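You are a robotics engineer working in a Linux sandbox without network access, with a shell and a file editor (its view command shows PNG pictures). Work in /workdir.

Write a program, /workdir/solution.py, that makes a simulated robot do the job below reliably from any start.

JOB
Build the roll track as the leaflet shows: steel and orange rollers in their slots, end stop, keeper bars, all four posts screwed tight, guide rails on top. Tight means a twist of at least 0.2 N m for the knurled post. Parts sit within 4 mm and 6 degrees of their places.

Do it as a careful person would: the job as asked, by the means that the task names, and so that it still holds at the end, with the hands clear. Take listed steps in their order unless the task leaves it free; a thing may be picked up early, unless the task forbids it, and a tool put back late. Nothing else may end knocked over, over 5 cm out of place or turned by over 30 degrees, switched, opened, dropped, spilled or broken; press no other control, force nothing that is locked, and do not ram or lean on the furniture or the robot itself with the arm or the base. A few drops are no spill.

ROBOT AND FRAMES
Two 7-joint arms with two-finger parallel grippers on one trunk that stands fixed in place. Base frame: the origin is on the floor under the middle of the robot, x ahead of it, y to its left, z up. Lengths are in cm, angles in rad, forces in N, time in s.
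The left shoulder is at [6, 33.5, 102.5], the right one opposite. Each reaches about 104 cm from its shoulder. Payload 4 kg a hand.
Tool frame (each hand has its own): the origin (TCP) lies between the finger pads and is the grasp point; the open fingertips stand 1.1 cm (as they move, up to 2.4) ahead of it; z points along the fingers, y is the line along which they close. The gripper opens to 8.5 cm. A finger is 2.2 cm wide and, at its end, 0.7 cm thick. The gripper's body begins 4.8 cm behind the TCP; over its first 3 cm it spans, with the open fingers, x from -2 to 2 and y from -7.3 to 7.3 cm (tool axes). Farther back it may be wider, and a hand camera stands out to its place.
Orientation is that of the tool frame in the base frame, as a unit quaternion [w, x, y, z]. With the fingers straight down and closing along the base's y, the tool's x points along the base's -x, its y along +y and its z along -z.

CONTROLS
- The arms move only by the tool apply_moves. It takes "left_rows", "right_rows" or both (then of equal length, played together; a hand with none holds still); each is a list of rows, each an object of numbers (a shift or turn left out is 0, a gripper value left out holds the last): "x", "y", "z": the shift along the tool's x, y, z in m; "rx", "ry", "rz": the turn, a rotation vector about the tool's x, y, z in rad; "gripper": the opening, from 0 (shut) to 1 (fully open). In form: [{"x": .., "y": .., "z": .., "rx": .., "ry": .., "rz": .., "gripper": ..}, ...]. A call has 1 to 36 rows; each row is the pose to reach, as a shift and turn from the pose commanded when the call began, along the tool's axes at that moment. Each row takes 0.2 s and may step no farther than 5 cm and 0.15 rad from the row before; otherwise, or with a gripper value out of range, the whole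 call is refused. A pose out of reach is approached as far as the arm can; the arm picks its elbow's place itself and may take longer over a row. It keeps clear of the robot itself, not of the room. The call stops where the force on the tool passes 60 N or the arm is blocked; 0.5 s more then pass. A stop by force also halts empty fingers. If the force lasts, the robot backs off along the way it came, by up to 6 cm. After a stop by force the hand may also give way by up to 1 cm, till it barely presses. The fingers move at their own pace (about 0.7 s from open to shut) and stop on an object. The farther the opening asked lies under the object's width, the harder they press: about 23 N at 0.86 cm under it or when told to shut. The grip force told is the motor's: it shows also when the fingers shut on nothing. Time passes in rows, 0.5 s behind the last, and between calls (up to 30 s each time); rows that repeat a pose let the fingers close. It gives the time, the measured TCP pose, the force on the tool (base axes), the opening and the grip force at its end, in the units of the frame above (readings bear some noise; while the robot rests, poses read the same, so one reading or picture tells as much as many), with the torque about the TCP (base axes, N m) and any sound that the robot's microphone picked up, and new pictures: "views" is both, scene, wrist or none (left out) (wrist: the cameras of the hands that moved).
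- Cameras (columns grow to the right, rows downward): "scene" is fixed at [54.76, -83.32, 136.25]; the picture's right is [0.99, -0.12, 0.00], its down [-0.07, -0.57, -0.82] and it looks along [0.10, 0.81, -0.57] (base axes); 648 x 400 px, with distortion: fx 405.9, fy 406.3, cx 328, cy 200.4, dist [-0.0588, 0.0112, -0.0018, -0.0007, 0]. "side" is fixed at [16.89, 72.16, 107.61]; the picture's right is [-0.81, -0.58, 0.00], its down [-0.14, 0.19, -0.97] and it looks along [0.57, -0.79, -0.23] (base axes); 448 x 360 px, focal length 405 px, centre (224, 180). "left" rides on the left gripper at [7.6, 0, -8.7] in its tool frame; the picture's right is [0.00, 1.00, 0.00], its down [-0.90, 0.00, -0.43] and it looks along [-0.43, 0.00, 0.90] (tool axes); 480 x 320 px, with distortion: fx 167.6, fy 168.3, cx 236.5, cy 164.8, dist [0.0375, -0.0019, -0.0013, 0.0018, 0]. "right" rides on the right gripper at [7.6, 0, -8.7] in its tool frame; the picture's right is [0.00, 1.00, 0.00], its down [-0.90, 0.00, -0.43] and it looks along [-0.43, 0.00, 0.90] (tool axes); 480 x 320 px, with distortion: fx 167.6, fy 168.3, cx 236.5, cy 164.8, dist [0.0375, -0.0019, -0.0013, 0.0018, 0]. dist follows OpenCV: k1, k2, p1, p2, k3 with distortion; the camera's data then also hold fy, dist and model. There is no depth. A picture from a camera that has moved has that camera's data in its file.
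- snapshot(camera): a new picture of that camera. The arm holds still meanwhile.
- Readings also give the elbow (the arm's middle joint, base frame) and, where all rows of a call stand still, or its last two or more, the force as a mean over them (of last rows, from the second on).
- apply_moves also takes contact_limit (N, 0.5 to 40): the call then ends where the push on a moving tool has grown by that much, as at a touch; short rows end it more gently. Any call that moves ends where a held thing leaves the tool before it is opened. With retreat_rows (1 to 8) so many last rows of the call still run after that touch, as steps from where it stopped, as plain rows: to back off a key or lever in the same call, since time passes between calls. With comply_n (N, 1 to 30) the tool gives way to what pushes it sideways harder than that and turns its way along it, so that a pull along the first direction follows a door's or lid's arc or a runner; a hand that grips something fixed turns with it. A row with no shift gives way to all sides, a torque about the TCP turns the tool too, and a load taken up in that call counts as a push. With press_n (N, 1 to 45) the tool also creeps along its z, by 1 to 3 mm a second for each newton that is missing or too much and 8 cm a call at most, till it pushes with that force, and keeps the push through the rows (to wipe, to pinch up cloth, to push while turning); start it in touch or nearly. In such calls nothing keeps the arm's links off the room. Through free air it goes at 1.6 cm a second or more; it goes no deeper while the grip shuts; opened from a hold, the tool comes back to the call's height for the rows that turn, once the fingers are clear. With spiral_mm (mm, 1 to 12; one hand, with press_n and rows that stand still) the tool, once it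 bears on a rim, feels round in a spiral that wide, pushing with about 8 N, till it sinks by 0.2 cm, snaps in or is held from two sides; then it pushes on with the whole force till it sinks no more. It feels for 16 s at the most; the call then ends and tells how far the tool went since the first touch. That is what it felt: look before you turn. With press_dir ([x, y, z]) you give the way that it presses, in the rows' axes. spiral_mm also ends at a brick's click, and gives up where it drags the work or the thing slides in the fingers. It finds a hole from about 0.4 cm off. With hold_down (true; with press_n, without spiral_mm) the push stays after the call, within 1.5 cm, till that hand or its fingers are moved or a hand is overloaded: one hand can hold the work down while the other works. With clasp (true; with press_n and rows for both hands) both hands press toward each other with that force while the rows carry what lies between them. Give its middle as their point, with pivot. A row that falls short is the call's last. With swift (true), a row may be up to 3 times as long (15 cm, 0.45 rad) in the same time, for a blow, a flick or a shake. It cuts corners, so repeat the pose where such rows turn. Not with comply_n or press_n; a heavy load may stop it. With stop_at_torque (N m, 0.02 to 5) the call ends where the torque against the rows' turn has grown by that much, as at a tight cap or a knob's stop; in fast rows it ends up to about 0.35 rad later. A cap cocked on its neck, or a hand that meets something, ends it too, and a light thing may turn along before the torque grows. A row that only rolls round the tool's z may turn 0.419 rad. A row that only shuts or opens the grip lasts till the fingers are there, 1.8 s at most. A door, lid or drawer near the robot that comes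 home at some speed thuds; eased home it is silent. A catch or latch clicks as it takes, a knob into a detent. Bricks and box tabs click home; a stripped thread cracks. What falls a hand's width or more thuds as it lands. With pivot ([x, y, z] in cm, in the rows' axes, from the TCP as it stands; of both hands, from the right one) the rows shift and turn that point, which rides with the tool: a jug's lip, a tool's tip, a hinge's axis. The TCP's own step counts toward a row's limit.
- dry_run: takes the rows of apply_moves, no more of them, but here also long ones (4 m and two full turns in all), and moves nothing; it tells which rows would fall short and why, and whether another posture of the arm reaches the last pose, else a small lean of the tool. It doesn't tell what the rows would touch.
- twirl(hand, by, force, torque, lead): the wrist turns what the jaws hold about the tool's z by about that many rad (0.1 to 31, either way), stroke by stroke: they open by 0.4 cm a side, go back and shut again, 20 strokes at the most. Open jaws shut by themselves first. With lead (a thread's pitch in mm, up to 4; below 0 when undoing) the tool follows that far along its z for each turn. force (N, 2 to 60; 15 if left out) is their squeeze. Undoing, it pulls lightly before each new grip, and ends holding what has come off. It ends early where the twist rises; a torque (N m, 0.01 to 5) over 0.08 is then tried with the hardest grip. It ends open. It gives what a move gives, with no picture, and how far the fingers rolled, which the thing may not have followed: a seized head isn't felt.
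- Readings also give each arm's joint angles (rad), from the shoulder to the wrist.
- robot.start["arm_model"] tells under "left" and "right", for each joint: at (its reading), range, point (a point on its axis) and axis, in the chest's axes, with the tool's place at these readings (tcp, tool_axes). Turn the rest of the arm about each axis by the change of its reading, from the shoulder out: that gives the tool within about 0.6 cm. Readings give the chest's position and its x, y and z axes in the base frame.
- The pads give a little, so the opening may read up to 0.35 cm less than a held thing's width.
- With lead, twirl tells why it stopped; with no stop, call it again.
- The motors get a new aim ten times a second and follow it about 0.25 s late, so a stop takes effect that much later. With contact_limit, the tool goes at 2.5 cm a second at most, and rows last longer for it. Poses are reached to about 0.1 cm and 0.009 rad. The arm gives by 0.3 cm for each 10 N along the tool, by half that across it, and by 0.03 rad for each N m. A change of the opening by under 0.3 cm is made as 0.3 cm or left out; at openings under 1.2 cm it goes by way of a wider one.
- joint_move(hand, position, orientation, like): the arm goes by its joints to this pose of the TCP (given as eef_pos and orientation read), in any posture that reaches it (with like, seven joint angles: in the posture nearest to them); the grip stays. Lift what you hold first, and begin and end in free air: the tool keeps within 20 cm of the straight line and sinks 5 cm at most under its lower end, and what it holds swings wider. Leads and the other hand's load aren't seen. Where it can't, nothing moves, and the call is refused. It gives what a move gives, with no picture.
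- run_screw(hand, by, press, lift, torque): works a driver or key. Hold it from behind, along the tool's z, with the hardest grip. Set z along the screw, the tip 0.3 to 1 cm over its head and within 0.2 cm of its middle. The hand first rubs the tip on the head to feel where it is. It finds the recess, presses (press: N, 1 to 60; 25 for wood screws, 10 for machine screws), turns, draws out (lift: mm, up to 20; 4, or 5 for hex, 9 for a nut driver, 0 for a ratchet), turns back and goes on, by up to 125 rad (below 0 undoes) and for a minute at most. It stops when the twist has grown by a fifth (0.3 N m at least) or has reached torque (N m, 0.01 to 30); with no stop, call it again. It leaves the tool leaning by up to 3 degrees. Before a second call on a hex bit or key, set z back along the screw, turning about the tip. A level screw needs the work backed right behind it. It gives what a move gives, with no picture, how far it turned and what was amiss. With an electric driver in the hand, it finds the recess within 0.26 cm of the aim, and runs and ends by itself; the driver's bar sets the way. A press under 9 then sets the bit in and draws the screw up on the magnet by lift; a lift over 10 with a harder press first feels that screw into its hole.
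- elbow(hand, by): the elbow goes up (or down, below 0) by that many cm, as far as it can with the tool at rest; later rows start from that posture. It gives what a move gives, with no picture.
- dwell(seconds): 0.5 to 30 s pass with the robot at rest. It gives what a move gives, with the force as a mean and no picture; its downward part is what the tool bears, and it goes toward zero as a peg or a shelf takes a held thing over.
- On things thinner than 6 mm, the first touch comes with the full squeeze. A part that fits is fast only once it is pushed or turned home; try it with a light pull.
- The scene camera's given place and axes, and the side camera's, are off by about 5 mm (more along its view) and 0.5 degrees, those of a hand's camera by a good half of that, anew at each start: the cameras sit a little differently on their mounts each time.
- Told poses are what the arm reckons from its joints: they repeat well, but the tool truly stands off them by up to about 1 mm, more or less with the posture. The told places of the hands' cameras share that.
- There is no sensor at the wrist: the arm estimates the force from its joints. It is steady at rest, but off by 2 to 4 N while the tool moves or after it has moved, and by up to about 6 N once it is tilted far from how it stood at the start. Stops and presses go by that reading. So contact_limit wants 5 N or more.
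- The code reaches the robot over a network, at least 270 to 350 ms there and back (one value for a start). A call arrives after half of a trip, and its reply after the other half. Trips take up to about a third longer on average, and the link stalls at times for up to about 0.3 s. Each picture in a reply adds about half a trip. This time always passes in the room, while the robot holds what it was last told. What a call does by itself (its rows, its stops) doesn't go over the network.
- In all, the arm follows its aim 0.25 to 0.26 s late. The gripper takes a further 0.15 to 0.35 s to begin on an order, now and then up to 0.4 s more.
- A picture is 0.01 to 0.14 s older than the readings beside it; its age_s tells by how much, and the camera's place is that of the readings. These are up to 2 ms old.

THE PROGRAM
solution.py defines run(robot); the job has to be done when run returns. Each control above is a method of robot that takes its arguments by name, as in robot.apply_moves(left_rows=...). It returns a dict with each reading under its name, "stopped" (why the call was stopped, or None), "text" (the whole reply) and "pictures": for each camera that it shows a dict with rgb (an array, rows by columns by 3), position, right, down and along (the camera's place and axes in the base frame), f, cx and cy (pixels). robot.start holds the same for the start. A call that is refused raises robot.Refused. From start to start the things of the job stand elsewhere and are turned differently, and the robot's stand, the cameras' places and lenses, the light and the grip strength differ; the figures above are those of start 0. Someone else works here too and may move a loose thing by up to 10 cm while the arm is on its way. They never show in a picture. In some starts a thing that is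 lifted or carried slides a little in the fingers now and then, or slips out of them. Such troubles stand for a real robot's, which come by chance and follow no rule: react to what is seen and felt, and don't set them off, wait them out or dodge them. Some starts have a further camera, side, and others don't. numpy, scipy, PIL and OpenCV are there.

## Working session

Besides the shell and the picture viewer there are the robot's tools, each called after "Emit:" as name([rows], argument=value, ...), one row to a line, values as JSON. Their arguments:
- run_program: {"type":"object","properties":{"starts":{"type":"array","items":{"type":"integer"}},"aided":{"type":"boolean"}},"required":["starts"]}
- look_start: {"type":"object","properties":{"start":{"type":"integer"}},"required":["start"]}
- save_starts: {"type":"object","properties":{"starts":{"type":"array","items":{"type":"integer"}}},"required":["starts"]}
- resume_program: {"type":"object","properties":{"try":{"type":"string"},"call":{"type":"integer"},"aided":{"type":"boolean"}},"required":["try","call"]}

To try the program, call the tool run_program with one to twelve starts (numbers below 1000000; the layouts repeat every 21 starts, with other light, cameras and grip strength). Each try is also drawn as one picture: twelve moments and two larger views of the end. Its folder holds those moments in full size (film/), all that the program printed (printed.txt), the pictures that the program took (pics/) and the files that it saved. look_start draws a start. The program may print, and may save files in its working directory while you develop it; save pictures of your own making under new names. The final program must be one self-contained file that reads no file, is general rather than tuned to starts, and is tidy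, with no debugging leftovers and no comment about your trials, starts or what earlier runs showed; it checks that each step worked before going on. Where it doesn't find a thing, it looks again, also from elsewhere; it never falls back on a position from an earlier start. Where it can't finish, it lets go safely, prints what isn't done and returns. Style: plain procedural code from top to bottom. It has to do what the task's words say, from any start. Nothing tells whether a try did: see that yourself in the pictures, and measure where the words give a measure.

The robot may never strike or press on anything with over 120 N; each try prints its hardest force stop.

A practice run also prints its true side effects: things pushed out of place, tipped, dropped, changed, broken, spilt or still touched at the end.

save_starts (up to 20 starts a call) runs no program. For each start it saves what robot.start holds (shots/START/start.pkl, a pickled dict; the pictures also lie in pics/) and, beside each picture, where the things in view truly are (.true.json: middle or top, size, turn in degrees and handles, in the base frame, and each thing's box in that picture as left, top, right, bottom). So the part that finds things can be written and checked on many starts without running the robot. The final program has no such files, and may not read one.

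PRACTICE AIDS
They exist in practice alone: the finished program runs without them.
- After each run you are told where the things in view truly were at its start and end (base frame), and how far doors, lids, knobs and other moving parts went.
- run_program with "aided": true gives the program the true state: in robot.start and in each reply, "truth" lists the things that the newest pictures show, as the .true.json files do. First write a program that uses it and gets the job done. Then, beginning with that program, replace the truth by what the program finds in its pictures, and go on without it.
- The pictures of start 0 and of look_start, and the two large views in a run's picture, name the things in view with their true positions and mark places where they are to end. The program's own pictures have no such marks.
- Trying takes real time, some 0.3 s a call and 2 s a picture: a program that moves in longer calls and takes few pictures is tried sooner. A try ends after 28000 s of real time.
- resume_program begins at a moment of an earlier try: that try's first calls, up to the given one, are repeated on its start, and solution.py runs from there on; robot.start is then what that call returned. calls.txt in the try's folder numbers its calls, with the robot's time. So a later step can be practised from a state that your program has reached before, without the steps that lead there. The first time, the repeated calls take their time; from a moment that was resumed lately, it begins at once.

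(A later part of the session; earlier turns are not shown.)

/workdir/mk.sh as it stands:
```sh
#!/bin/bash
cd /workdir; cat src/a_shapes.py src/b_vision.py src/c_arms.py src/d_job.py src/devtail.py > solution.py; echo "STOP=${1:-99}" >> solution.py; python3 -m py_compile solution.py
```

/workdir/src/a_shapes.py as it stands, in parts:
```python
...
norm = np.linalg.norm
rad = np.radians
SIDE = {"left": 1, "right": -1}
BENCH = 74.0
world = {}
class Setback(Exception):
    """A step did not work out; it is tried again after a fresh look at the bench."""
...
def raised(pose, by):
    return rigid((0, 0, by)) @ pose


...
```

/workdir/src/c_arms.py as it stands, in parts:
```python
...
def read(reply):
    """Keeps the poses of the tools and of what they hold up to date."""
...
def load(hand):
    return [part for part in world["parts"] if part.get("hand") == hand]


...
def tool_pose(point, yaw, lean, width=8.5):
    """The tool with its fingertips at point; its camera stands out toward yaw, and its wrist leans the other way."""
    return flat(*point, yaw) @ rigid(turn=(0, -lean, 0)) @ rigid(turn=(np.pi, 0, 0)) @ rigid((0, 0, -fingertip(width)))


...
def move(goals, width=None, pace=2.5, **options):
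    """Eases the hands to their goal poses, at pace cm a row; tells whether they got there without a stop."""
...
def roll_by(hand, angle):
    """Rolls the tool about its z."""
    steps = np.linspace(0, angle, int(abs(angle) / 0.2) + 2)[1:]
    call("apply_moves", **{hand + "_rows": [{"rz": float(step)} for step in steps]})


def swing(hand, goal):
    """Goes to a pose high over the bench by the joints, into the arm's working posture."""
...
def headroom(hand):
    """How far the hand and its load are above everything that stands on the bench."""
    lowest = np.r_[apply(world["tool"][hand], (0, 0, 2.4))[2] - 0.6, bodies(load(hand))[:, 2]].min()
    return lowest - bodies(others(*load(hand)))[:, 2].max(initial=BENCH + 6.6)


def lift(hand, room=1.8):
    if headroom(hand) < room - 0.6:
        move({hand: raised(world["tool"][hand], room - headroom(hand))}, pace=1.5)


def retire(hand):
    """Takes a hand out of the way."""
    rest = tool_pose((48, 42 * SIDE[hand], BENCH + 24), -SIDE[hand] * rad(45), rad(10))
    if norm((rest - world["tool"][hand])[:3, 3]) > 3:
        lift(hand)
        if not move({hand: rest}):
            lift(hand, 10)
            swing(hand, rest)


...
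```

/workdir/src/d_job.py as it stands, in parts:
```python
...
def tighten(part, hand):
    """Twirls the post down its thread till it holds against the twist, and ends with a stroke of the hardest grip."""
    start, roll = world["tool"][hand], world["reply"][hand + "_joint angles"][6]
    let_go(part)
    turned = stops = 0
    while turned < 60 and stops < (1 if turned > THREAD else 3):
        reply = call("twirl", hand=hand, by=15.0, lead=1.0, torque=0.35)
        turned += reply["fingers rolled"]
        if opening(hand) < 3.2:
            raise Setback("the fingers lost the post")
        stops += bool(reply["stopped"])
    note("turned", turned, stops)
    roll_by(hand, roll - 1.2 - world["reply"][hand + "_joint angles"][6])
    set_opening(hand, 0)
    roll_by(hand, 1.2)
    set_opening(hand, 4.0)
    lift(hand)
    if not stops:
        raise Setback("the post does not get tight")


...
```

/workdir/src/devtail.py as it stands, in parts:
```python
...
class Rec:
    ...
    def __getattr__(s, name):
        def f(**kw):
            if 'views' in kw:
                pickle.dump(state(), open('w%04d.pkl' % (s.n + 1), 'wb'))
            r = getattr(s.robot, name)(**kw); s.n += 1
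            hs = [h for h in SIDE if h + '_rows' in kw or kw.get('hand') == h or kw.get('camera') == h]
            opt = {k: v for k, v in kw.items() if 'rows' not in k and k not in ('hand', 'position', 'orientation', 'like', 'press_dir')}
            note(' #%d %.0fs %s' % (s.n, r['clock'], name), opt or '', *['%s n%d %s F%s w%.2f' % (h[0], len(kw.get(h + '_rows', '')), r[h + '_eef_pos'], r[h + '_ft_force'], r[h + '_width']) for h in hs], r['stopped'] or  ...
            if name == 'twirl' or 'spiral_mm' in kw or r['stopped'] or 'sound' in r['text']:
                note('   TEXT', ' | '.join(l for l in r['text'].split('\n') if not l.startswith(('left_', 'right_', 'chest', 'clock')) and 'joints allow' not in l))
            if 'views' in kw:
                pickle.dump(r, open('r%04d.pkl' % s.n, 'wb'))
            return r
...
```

```bash
cd /workdir && grep -E "^ #(27[7-9]|28[0-9]|290|33[0-7]) " runs/012_start5/log.txt | cut -c1-150; python3 - <<'EOF'
import pickle,glob,numpy as np
from scipy.spatial.transform import Rotation as R
for run in('012_start4','012_start5','012_start7'):
  for f in sorted(glob.glob('/workdir/runs/'+run+'/r0*.pkl')):
    r=pickle.load(open(f,'rb'));n=int(f[-8:-4])
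    h=list(r['pictures'])[0]; j=r[h+'_joint angles']
    if abs(j[2])>0.9 or abs(j[6]-1.2)>1.5:
        w,x,y,z=r[h+'_orientation'];m=R.from_quat([x,y,z,w]).as_matrix()
        print(run,n,h,r[h+'_eef_pos'],j,round(np.degrees(np.arctan2(m[1,0],m[0,0]))),r[h+'_elbow'])
EOF
```

```text
 #277 764s apply_moves {'views': 'wrist'} r n1 [68.85, -7.56, 84.27] F[1.8, 0.3, 0.5] w2.59 
 #278 766s apply_moves  r n2 [68.95, -7.56, 84.23] F[1.0, 0.4, 0.5] w2.59 
 #279 768s apply_moves {'contact_limit': 6} r n6 [68.94, -7.61, 82.91] F[0.4, -1.0, 3.7] w2.59 
 #280 831s twirl {'by': 15.0, 'lead': 1.0, 'torque': 0.35} r n0 [68.89, -7.43, 82.57] F[0.4, 0.6, 0.7] w3.92 
 #281 888s twirl {'by': 15.0, 'lead': 1.0, 'torque': 0.35} r n0 [68.92, -7.47, 82.37] F[-0.2, -0.4, 0.6] w3.92 the twist at the wrist rose to the torq
 #282 901s twirl {'by': 2.0, 'lead': 0.0, 'torque': 0.35} r n0 [68.92, -7.52, 82.39] F[0.1, 1.0, 0.8] w3.87 the twist at the wrist rose to the torque 
 #283 903s apply_moves  r n6 [68.93, -7.61, 90.69] F[1.7, 1.0, -0.4] w3.87 
 #284 906s apply_moves  r n15 [68.89, -7.5, 90.69] F[0.6, 0.9, 1.3] w3.87 
 #285 909s apply_moves  r n15 [68.85, -7.55, 90.66] F[1.0, 0.9, 0.2] w3.87  right hand out of reach, approached as far as the arm can
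 #286 910s apply_moves {'views': 'wrist'} r n1 [68.85, -7.59, 90.69] F[1.0, 0.8, 0.2] w3.87 
 #287 912s apply_moves  r n26 [68.43, -8.03, 90.76] F[1.1, 1.4, 1.1] w3.87  right hand out of reach, approached as far as the arm can
 #288 914s apply_moves  r n6 [68.3, -8.08, 91.5] F[0.8, -0.3, 0.5] w3.87  right hand out of reach, approached as far as the arm can
 #289 926s joint_move  r n0 [47.88, -42.18, 98.96] F[0.6, -0.2, 0.7] w3.87 
 #290 929s apply_moves  l n6 [55.92, 34.36, 90.13] F[2.2, 0.2, 1.4] w4.19 
 #330 1485s twirl {'by': 2.0, 'lead': 0.0, 'torque': 0.35} r n0 [54.72, -7.17, 82.84] F[0.9, 2.0, 0.4] w3.87 the twist at the wrist rose to the torque
 #331 1487s apply_moves  r n6 [54.7, -7.17, 90.72] F[1.1, 1.3, 0.2] w3.87 
 #332 1491s apply_moves  r n18 [54.65, -7.18, 90.7] F[0.8, 1.5, 0.2] w3.87  right hand out of reach, approached as far as the arm can
 #333 1492s apply_moves  r n18 [54.58, -7.44, 90.72] F[0.0, 2.3, 1.6] w3.87  right hand out of reach, approached as far as the arm can
 #334 1493s apply_moves {'views': 'wrist'} r n1 [54.58, -7.43, 90.72] F[0.0, 2.2, 1.7] w3.87 
 #335 1495s apply_moves  r n22 [54.23, -8.47, 90.83] F[1.1, 2.3, 0.2] w3.87  right hand out of reach, approached as far as the arm can
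 #336 1497s apply_moves  r n6 [54.12, -8.6, 93.68] F[0.9, 2.5, -0.8] w3.87  right hand out of reach, approached as far as the arm can
 #337 1510s joint_move  r n0 [47.86, -42.1, 99.02] F[-0.2, 1.4, -1.1] w3.87 
012_start4 10 left [62.65, 20.04, 94.0] [0.333, 0.515, 0.094, 1.59, 0.066, 0.702, -0.304] 0 [25.82, 26.7, 139.11]
012_start4 11 right [62.67, -20.02, 93.95] [0.326, 0.517, 0.08, 1.588, 0.079, 0.703, -0.312] 0 [25.9, -26.8, 139.0]
012_start4 86 left [61.64, 11.73, 85.6] [0.571, 0.709, 0.255, 1.527, -0.103, 0.682, -0.312] -1 [29.38, 18.6, 134.31]
012_start4 88 left [61.41, 11.58, 81.68] [0.56, 0.763, 0.234, 1.573, -0.117, 0.576, -0.309] -1 [31.0, 18.0, 132.8]
012_start4 107 right [61.15, 6.11, 85.59] [0.763, 0.892, 0.15, 1.126, 0.065, 0.922, -0.724] -1 [30.08, -10.7, 128.91]
012_start4 109 right [61.5, 6.19, 81.65] [0.757, 0.949, 0.147, 1.14, 0.065, 0.855, -0.723] 0 [31.3, -9.89, 126.88]
012_start4 117 right [61.66, 6.14, 85.28] [0.702, 0.953, 0.105, 0.979, 0.021, 1.073, -0.665] 0 [32.6, -11.2, 126.79]
012_start4 125 right [61.44, -4.6, 85.55] [0.614, 0.766, 0.138, 1.389, 0.051, 0.77, -0.56] 0 [30.22, -16.6, 132.7]
012_start4 127 right [61.46, -4.62, 81.62] [0.618, 0.824, 0.141, 1.421, 0.049, 0.684, -0.578] -1 [31.51, -15.51, 131.0]
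012_start4 137 right [61.66, -4.58, 85.22] [0.569, 0.815, 0.103, 1.276, 0.017, 0.906, -0.52] 0 [32.1, -16.91, 131.29]
012_start4 146 left [61.43, 0.79, 85.65] [0.805, 0.82, 0.394, 1.325, -0.199, 0.813, -0.435] 0 [27.89, 11.11, 130.99]
012_start4 148 left [61.36, 0.84, 81.62] [0.794, 0.871, 0.375, 1.367, -0.218, 0.716, -0.436] 0 [29.1, 10.29, 129.41]
012_start4 158 left [61.42, 0.72, 85.3] [0.749, 0.867, 0.37, 1.204, -0.239, 0.965, -0.396] 0 [30.0, 11.5, 129.51]
012_start4 166 left [61.07, -9.98, 85.63] [0.908, 0.97, 0.414, 0.998, -0.204, 1.012, -0.607] 0 [27.91, 5.9, 126.09]
012_start4 168 left [61.05, -10.03, 81.59] [0.92, 1.019, 0.431, 1.037, -0.243, 0.934, -0.593] 0 [28.3, 4.7, 124.3]
012_start4 178 left [61.4, -10.01, 85.25] [0.846, 1.026, 0.391, 0.855, -0.246, 1.159, -0.567] -1 [30.41, 6.31, 123.99]
012_start4 181 right [86.08, -38.88, 85.48] [0.11, 1.133, 0.363, 0.682, -0.134, 0.965, -0.483] -30 [44.0, -29.42, 120.09]
012_start4 187 right [60.75, -14.48, 87.47] [0.616, 0.593, 0.293, 1.77, 0.028, 0.396, -0.435] 0 [25.6, -19.81, 137.29]
012_start4 189 right [60.87, -14.44, 84.68] [0.611, 0.644, 0.286, 1.791, 0.019, 0.325, -0.438] 0 [27.2, -18.9, 136.0]
012_start4 199 right [61.53, -14.47, 86.73] [0.442, 0.705, 0.154, 1.452, -0.058, 0.827, -0.305] 0 [31.01, -21.81, 134.5]
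012_start4 282 right [56.75, -7.39, 94.91] [0.567, 0.503, 0.003, 1.578, 0.26, 0.782, -0.726] 0 [23.41, -22.6, 139.41]
012_start4 301 right [56.89, -7.19, 94.95] [0.641, 0.504, 0.113, 1.574, 0.18, 0.777, -0.656] 0 [22.69, -21.19, 139.29]
012_start4 319 right [56.9, -7.24, 94.9] [1.312, 1.124, 1.745, 1.609, -1.243, 1.382, 0.372] 0 [16.99, 3.63, 120.1]
012_start4 321 right [68.01, -19.66, 94.99] [0.454, 1.037, 1.204, 0.96, -1.255, 1.751, 1.951] 90 [39.19, -17.78, 123.39]
012_start4 323 right [69.01, -7.4, 90.55] [0.665, 1.222, 1.393, 0.609, -1.223, 1.752, 0.731] 45 [37.91, -9.28, 116.3]
012_start4 339 right [56.84, -7.24, 94.89] [1.312, 1.148, 1.777, 1.614, -1.269, 1.412, 0.375] -1 [17.09, 3.99, 119.2]
012_start4 341 right [68.02, -19.62, 95.0] [0.468, 1.056, 1.262, 0.962, -1.299, 1.775, 1.96] 90 [39.41, -17.22, 122.59]
012_start4 343 right [68.92, -7.48, 90.56] [0.663, 1.23, 1.431, 0.611, -1.267, 1.772, 0.744] 45 [38.09, -9.3, 115.89]
012_start4 360 right [56.81, -7.34, 94.9] [1.312, 1.124, 1.747, 1.607, -1.237, 1.388, 0.363] 0 [17.02, 3.61, 120.12]
012_start4 362 right [68.1, -19.58, 95.02] [0.461, 1.037, 1.21, 0.967, -1.257, 1.744, 1.958] 90 [39.09, -17.59, 123.38]
012_start4 364 right [68.81, -7.45, 90.54] [0.667, 1.213, 1.365, 0.621, -1.197, 1.745, 0.74] 45 [37.8, -9.29, 116.61]
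012_start4 378 right [56.86, -7.32, 94.96] [1.314, 1.093, 1.709, 1.604, -1.206, 1.351, 0.363] 0 [16.8, 3.1, 121.29]
012_start4 380 right [67.97, -19.65, 94.97] [0.449, 1.021, 1.162, 0.965, -1.222, 1.728, 1.946] 90 [38.99, -18.21, 124.02]
012_start4 382 right [68.99, -7.53, 90.54] [0.665, 1.213, 1.361, 0.621, -1.196, 1.738, 0.737] 45 [37.8, -9.4, 116.7]
012_start5 11 right [62.67, -20.03, 93.97] [0.333, 0.517, 0.091, 1.587, 0.073, 0.705, -0.305] 0 [25.91, -26.68, 139.01]
012_start5 22 right [43.64, -16.16, 94.89] [0.679, 0.178, 0.145, 2.08, 0.271, 0.599, -0.74] 0 [12.19, -28.71, 143.89]
012_start5 75 right [62.61, -19.96, 93.96] [0.311, 0.515, 0.058, 1.592, 0.096, 0.7, -0.333] 0 [25.91, -27.2, 139.08]
012_start5 110 right [79.89, -22.91, 85.24] [0.159, 1.056, -0.019, 0.771, 0.106, 1.07, -0.335] -7 [42.31, -27.72, 123.2]
012_start5 116 right [61.61, 6.27, 85.6] [0.703, 0.906, 0.03, 1.089, 0.178, 0.953, -0.796] -1 [31.61, -12.01, 128.39]
012_start5 118 right [61.41, 6.22, 81.3] [0.714, 0.956, 0.044, 1.131, 0.187, 0.867, -0.819] -1 [32.3, -10.91, 126.7]
012_start5 128 right [61.61, 6.08, 85.31] [0.66, 0.951, -0.002, 0.981, 0.129, 1.073, -0.735] -1 [33.41, -12.4, 126.91]
012_start5 136 right [61.28, -4.71, 85.52] [0.553, 0.763, 0.024, 1.395, 0.175, 0.771, -0.672] -1 [30.99, -18.19, 132.9]
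012_start5 138 right [61.32, -4.59, 81.73] [0.56, 0.819, 0.035, 1.422, 0.18, 0.689, -0.688] -1 [32.29, -17.1, 131.2]
012_start5 148 right [61.44, -4.65, 85.32] [0.511, 0.806, -0.01, 1.292, 0.129, 0.895, -0.611] -1 [32.79, -18.59, 131.6]
012_start5 157 left [61.37, 0.76, 85.85] [0.812, 0.822, 0.419, 1.318, -0.234, 0.831, -0.4] -1 [27.7, 10.91, 130.9]
012_start5 159 left [61.53, 0.83, 81.76] [0.799, 0.878, 0.398, 1.347, -0.25, 0.744, -0.393] -1 [29.12, 10.1, 129.2]
012_start5 167 left [61.76, 0.88, 85.31] [0.747, 0.869, 0.374, 1.201, -0.241, 0.963, -0.384] -1 [30.1, 11.49, 129.49]
012_start5 175 left [61.32, -9.98, 85.78] [0.918, 0.977, 0.456, 0.99, -0.248, 1.023, -0.56] -1 [27.69, 5.51, 125.78]
012_start5 177 left [61.34, -9.91, 81.76] [0.916, 1.021, 0.442, 1.033, -0.255, 0.935, -0.56] -1 [28.4, 4.79, 124.2]
012_start5 185 left [61.47, -9.96, 85.3] [0.85, 1.025, 0.401, 0.864, -0.262, 1.152, -0.545] -1 [30.3, 6.28, 124.11]
012_start5 194 right [61.29, -14.4, 87.72] [0.44, 0.649, 0.105, 1.546, 0.052, 0.712, -0.419] -1 [29.33, -22.6, 135.99]
012_start5 196 right [61.02, -14.46, 84.73] [0.436, 0.686, 0.103, 1.59, 0.047, 0.627, -0.428] -2 [30.39, -22.21, 135.0]
012_start5 206 right [61.23, -14.61, 86.75] [0.393, 0.695, 0.072, 1.468, 0.017, 0.813, -0.377] -1 [31.11, -23.2, 134.8]
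012_start5 286 right [68.85, -7.59, 90.69] [0.691, 1.306, 1.721, 0.648, -1.518, 1.857, -3.06] -174 [38.2, -8.01, 112.91]
012_start5 334 right [54.58, -7.43, 90.72] [1.049, 1.433, 2.035, 1.361, -1.518, 2.047, -3.063] 164 [28.1, 2.5, 107.72]
012_start5 385 right [57.84, -10.93, 91.3] [0.393, 0.483, -0.058, 1.796, 0.213, 0.438, -0.316] 17 [24.2, -25.98, 139.72]
012_start7 10 left [62.62, 19.99, 93.95] [0.337, 0.518, 0.096, 1.585, 0.066, 0.709, -0.302] 0 [25.91, 26.59, 139.0]
012_start7 86 left [61.27, 10.58, 85.87] [0.559, 0.707, 0.197, 1.51, -0.033, 0.703, -0.407] 0 [29.5, 18.9, 134.42]
012_start7 88 left [61.39, 10.62, 81.82] [0.559, 0.768, 0.194, 1.548, -0.037, 0.595, -0.414] 0 [31.1, 17.99, 132.71]
012_start7 98 left [61.48, 10.48, 85.29] [0.513, 0.757, 0.162, 1.401, -0.054, 0.836, -0.375] 0 [31.51, 19.3, 133.01]
012_start7 107 right [61.37, 5.04, 85.68] [0.735, 0.878, 0.127, 1.148, 0.082, 0.911, -0.712] 0 [30.38, -11.6, 129.31]
012_start7 109 right [61.18, 5.19, 81.73] [0.742, 0.927, 0.131, 1.187, 0.082, 0.827, -0.728] 0 [31.2, -10.59, 127.72]
012_start7 117 right [61.32, 5.12, 85.36] [0.689, 0.93, 0.089, 1.026, 0.042, 1.049, -0.663] 0 [32.41, -11.89, 127.59]
012_start7 125 right [61.29, -5.59, 85.82] [0.595, 0.747, 0.12, 1.421, 0.075, 0.75, -0.562] 0 [29.99, -17.4, 133.29]
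012_start7 127 right [61.22, -5.63, 81.73] [0.597, 0.805, 0.124, 1.459, 0.075, 0.656, -0.574] 0 [31.41, -16.41, 131.59]
012_start7 135 right [61.34, -5.71, 85.44] [0.539, 0.791, 0.08, 1.319, 0.031, 0.878, -0.515] 0 [31.91, -18.09, 132.11]
012_start7 144 left [61.22, -0.19, 85.79] [0.775, 0.819, 0.311, 1.297, -0.106, 0.827, -0.52] 0 [28.51, 11.8, 131.1]
012_start7 146 left [61.38, -0.17, 81.75] [0.761, 0.878, 0.293, 1.316, -0.12, 0.757, -0.515] 0 [29.89, 11.01, 129.19]
012_start7 157 left [61.59, -0.26, 85.33] [0.705, 0.871, 0.257, 1.171, -0.126, 0.97, -0.492] 0 [30.9, 12.5, 129.51]
012_start7 165 left [61.3, -11.08, 85.84] [0.866, 0.988, 0.3, 0.925, -0.086, 1.054, -0.686] 0 [29.3, 6.61, 125.5]
012_start7 167 left [61.41, -10.94, 81.76] [0.864, 1.03, 0.293, 0.97, -0.089, 0.967, -0.689] 0 [29.9, 5.89, 123.99]
012_start7 177 left [61.49, -11.16, 85.37] [0.81, 1.045, 0.279, 0.789, -0.148, 1.19, -0.637] 0 [31.49, 7.01, 123.51]
012_start7 188 right [61.11, -15.56, 84.84] [0.471, 0.679, 0.19, 1.611, -0.054, 0.609, -0.312] -1 [29.91, -21.5, 135.18]
012_start7 277 right [68.82, -8.29, 90.7] [0.691, 1.292, 1.681, 0.696, -1.496, 1.841, -3.06] -177 [38.1, -8.09, 113.51]
012_start7 321 right [54.79, -8.33, 90.65] [1.056, 1.377, 1.944, 1.374, -1.443, 1.97, -3.061] 163 [27.6, 2.3, 110.01]
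012_start7 371 left [60.52, 8.55, 91.36] [0.534, 0.545, 0.093, 1.679, 0.106, 0.49, -0.316] -13 [25.1, 22.3, 138.4]
```

```bash
cd /workdir && python3 - <<'EOF'
p='src/d_job.py'; s=open(p).read()
s=s.replace('''    start, roll = world["tool"][hand], world["reply"][hand + "_joint angles"][6]
''','''    roll = world["reply"][hand + "_joint angles"][6]
''')
s=s.replace('''    roll_by(hand, roll - 1.2 - world["reply"][hand + "_joint angles"][6])
''','''    roll_by(hand, SIDE[hand] * (roll - world["reply"][hand + "_joint angles"][6]) - 1.2)
''')
open(p,'w').write(s)
p='src/c_arms.py'; s=open(p).read()
old=s[s.index('def retire(hand):'):]
new='''def fly(hand, goal, width=None):
    """Goes to a pose above everything on the bench; by the joints where the straight way fails."""
    if not move({hand: goal}, width):
        lift(hand, 10)
        swing(hand, raised(goal, 8))
        if not move({hand: goal}, width):
            raise Setback("the %s hand did not get to its place" % hand)


def retire(hand):
    """Takes a hand out of the way."""
    rest = tool_pose((48, 42 * SIDE[hand], BENCH + 24), -SIDE[hand] * rad(45), rad(10))
    if norm((rest - world["tool"][hand])[:3, 3]) > 3:
        lift(hand)
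        fly(hand, rest)


def travel(hand, goal, width=None):
    """Takes the hand over everything on the bench to goal, or to the place above it."""
    retire("left" if hand == "right" else "right")
    lift(hand)
    fly(hand, raised(goal, max(0.0, world["tool"][hand][2, 3] - headroom(hand) + 1.8 - goal[2, 3])), width)


'''
s=s.replace(old,new)
open(p,'w').write(s)
p='src/devtail.py'; s=open(p).read()
s=s.replace("'%s n%d %s F%s w%.2f' % (h[0], len(kw.get(h + '_rows', '')), r[h + '_eef_pos'], r[h + '_ft_force'], r[h + '_width'])","'%s n%d %s F%s w%.2f J%.1f,%.1f' % (h[0], len(kw.get(h + '_rows', '')), r[h + '_eef_pos'], r[h + '_ft_force'], r[h + '_width'], r[h + '_joint angles'][2], r[h + '_joint angles'][6])")
s=s.replace("r['stopped'] or '', *[k","(r['stopped'] or '')[:40], *[k")
s=s.replace("if name == 'twirl' or 'spiral_mm' in kw or r['stopped'] or 'sound' in r['text']:","if name == 'twirl' or 'spiral_mm' in kw or (r['stopped'] and 'as much as was asked' not in r['stopped']) or 'sound' in r['text']:")
open(p,'w').write(s)
EOF
./mk.sh 5
```

```text
(no output)
```

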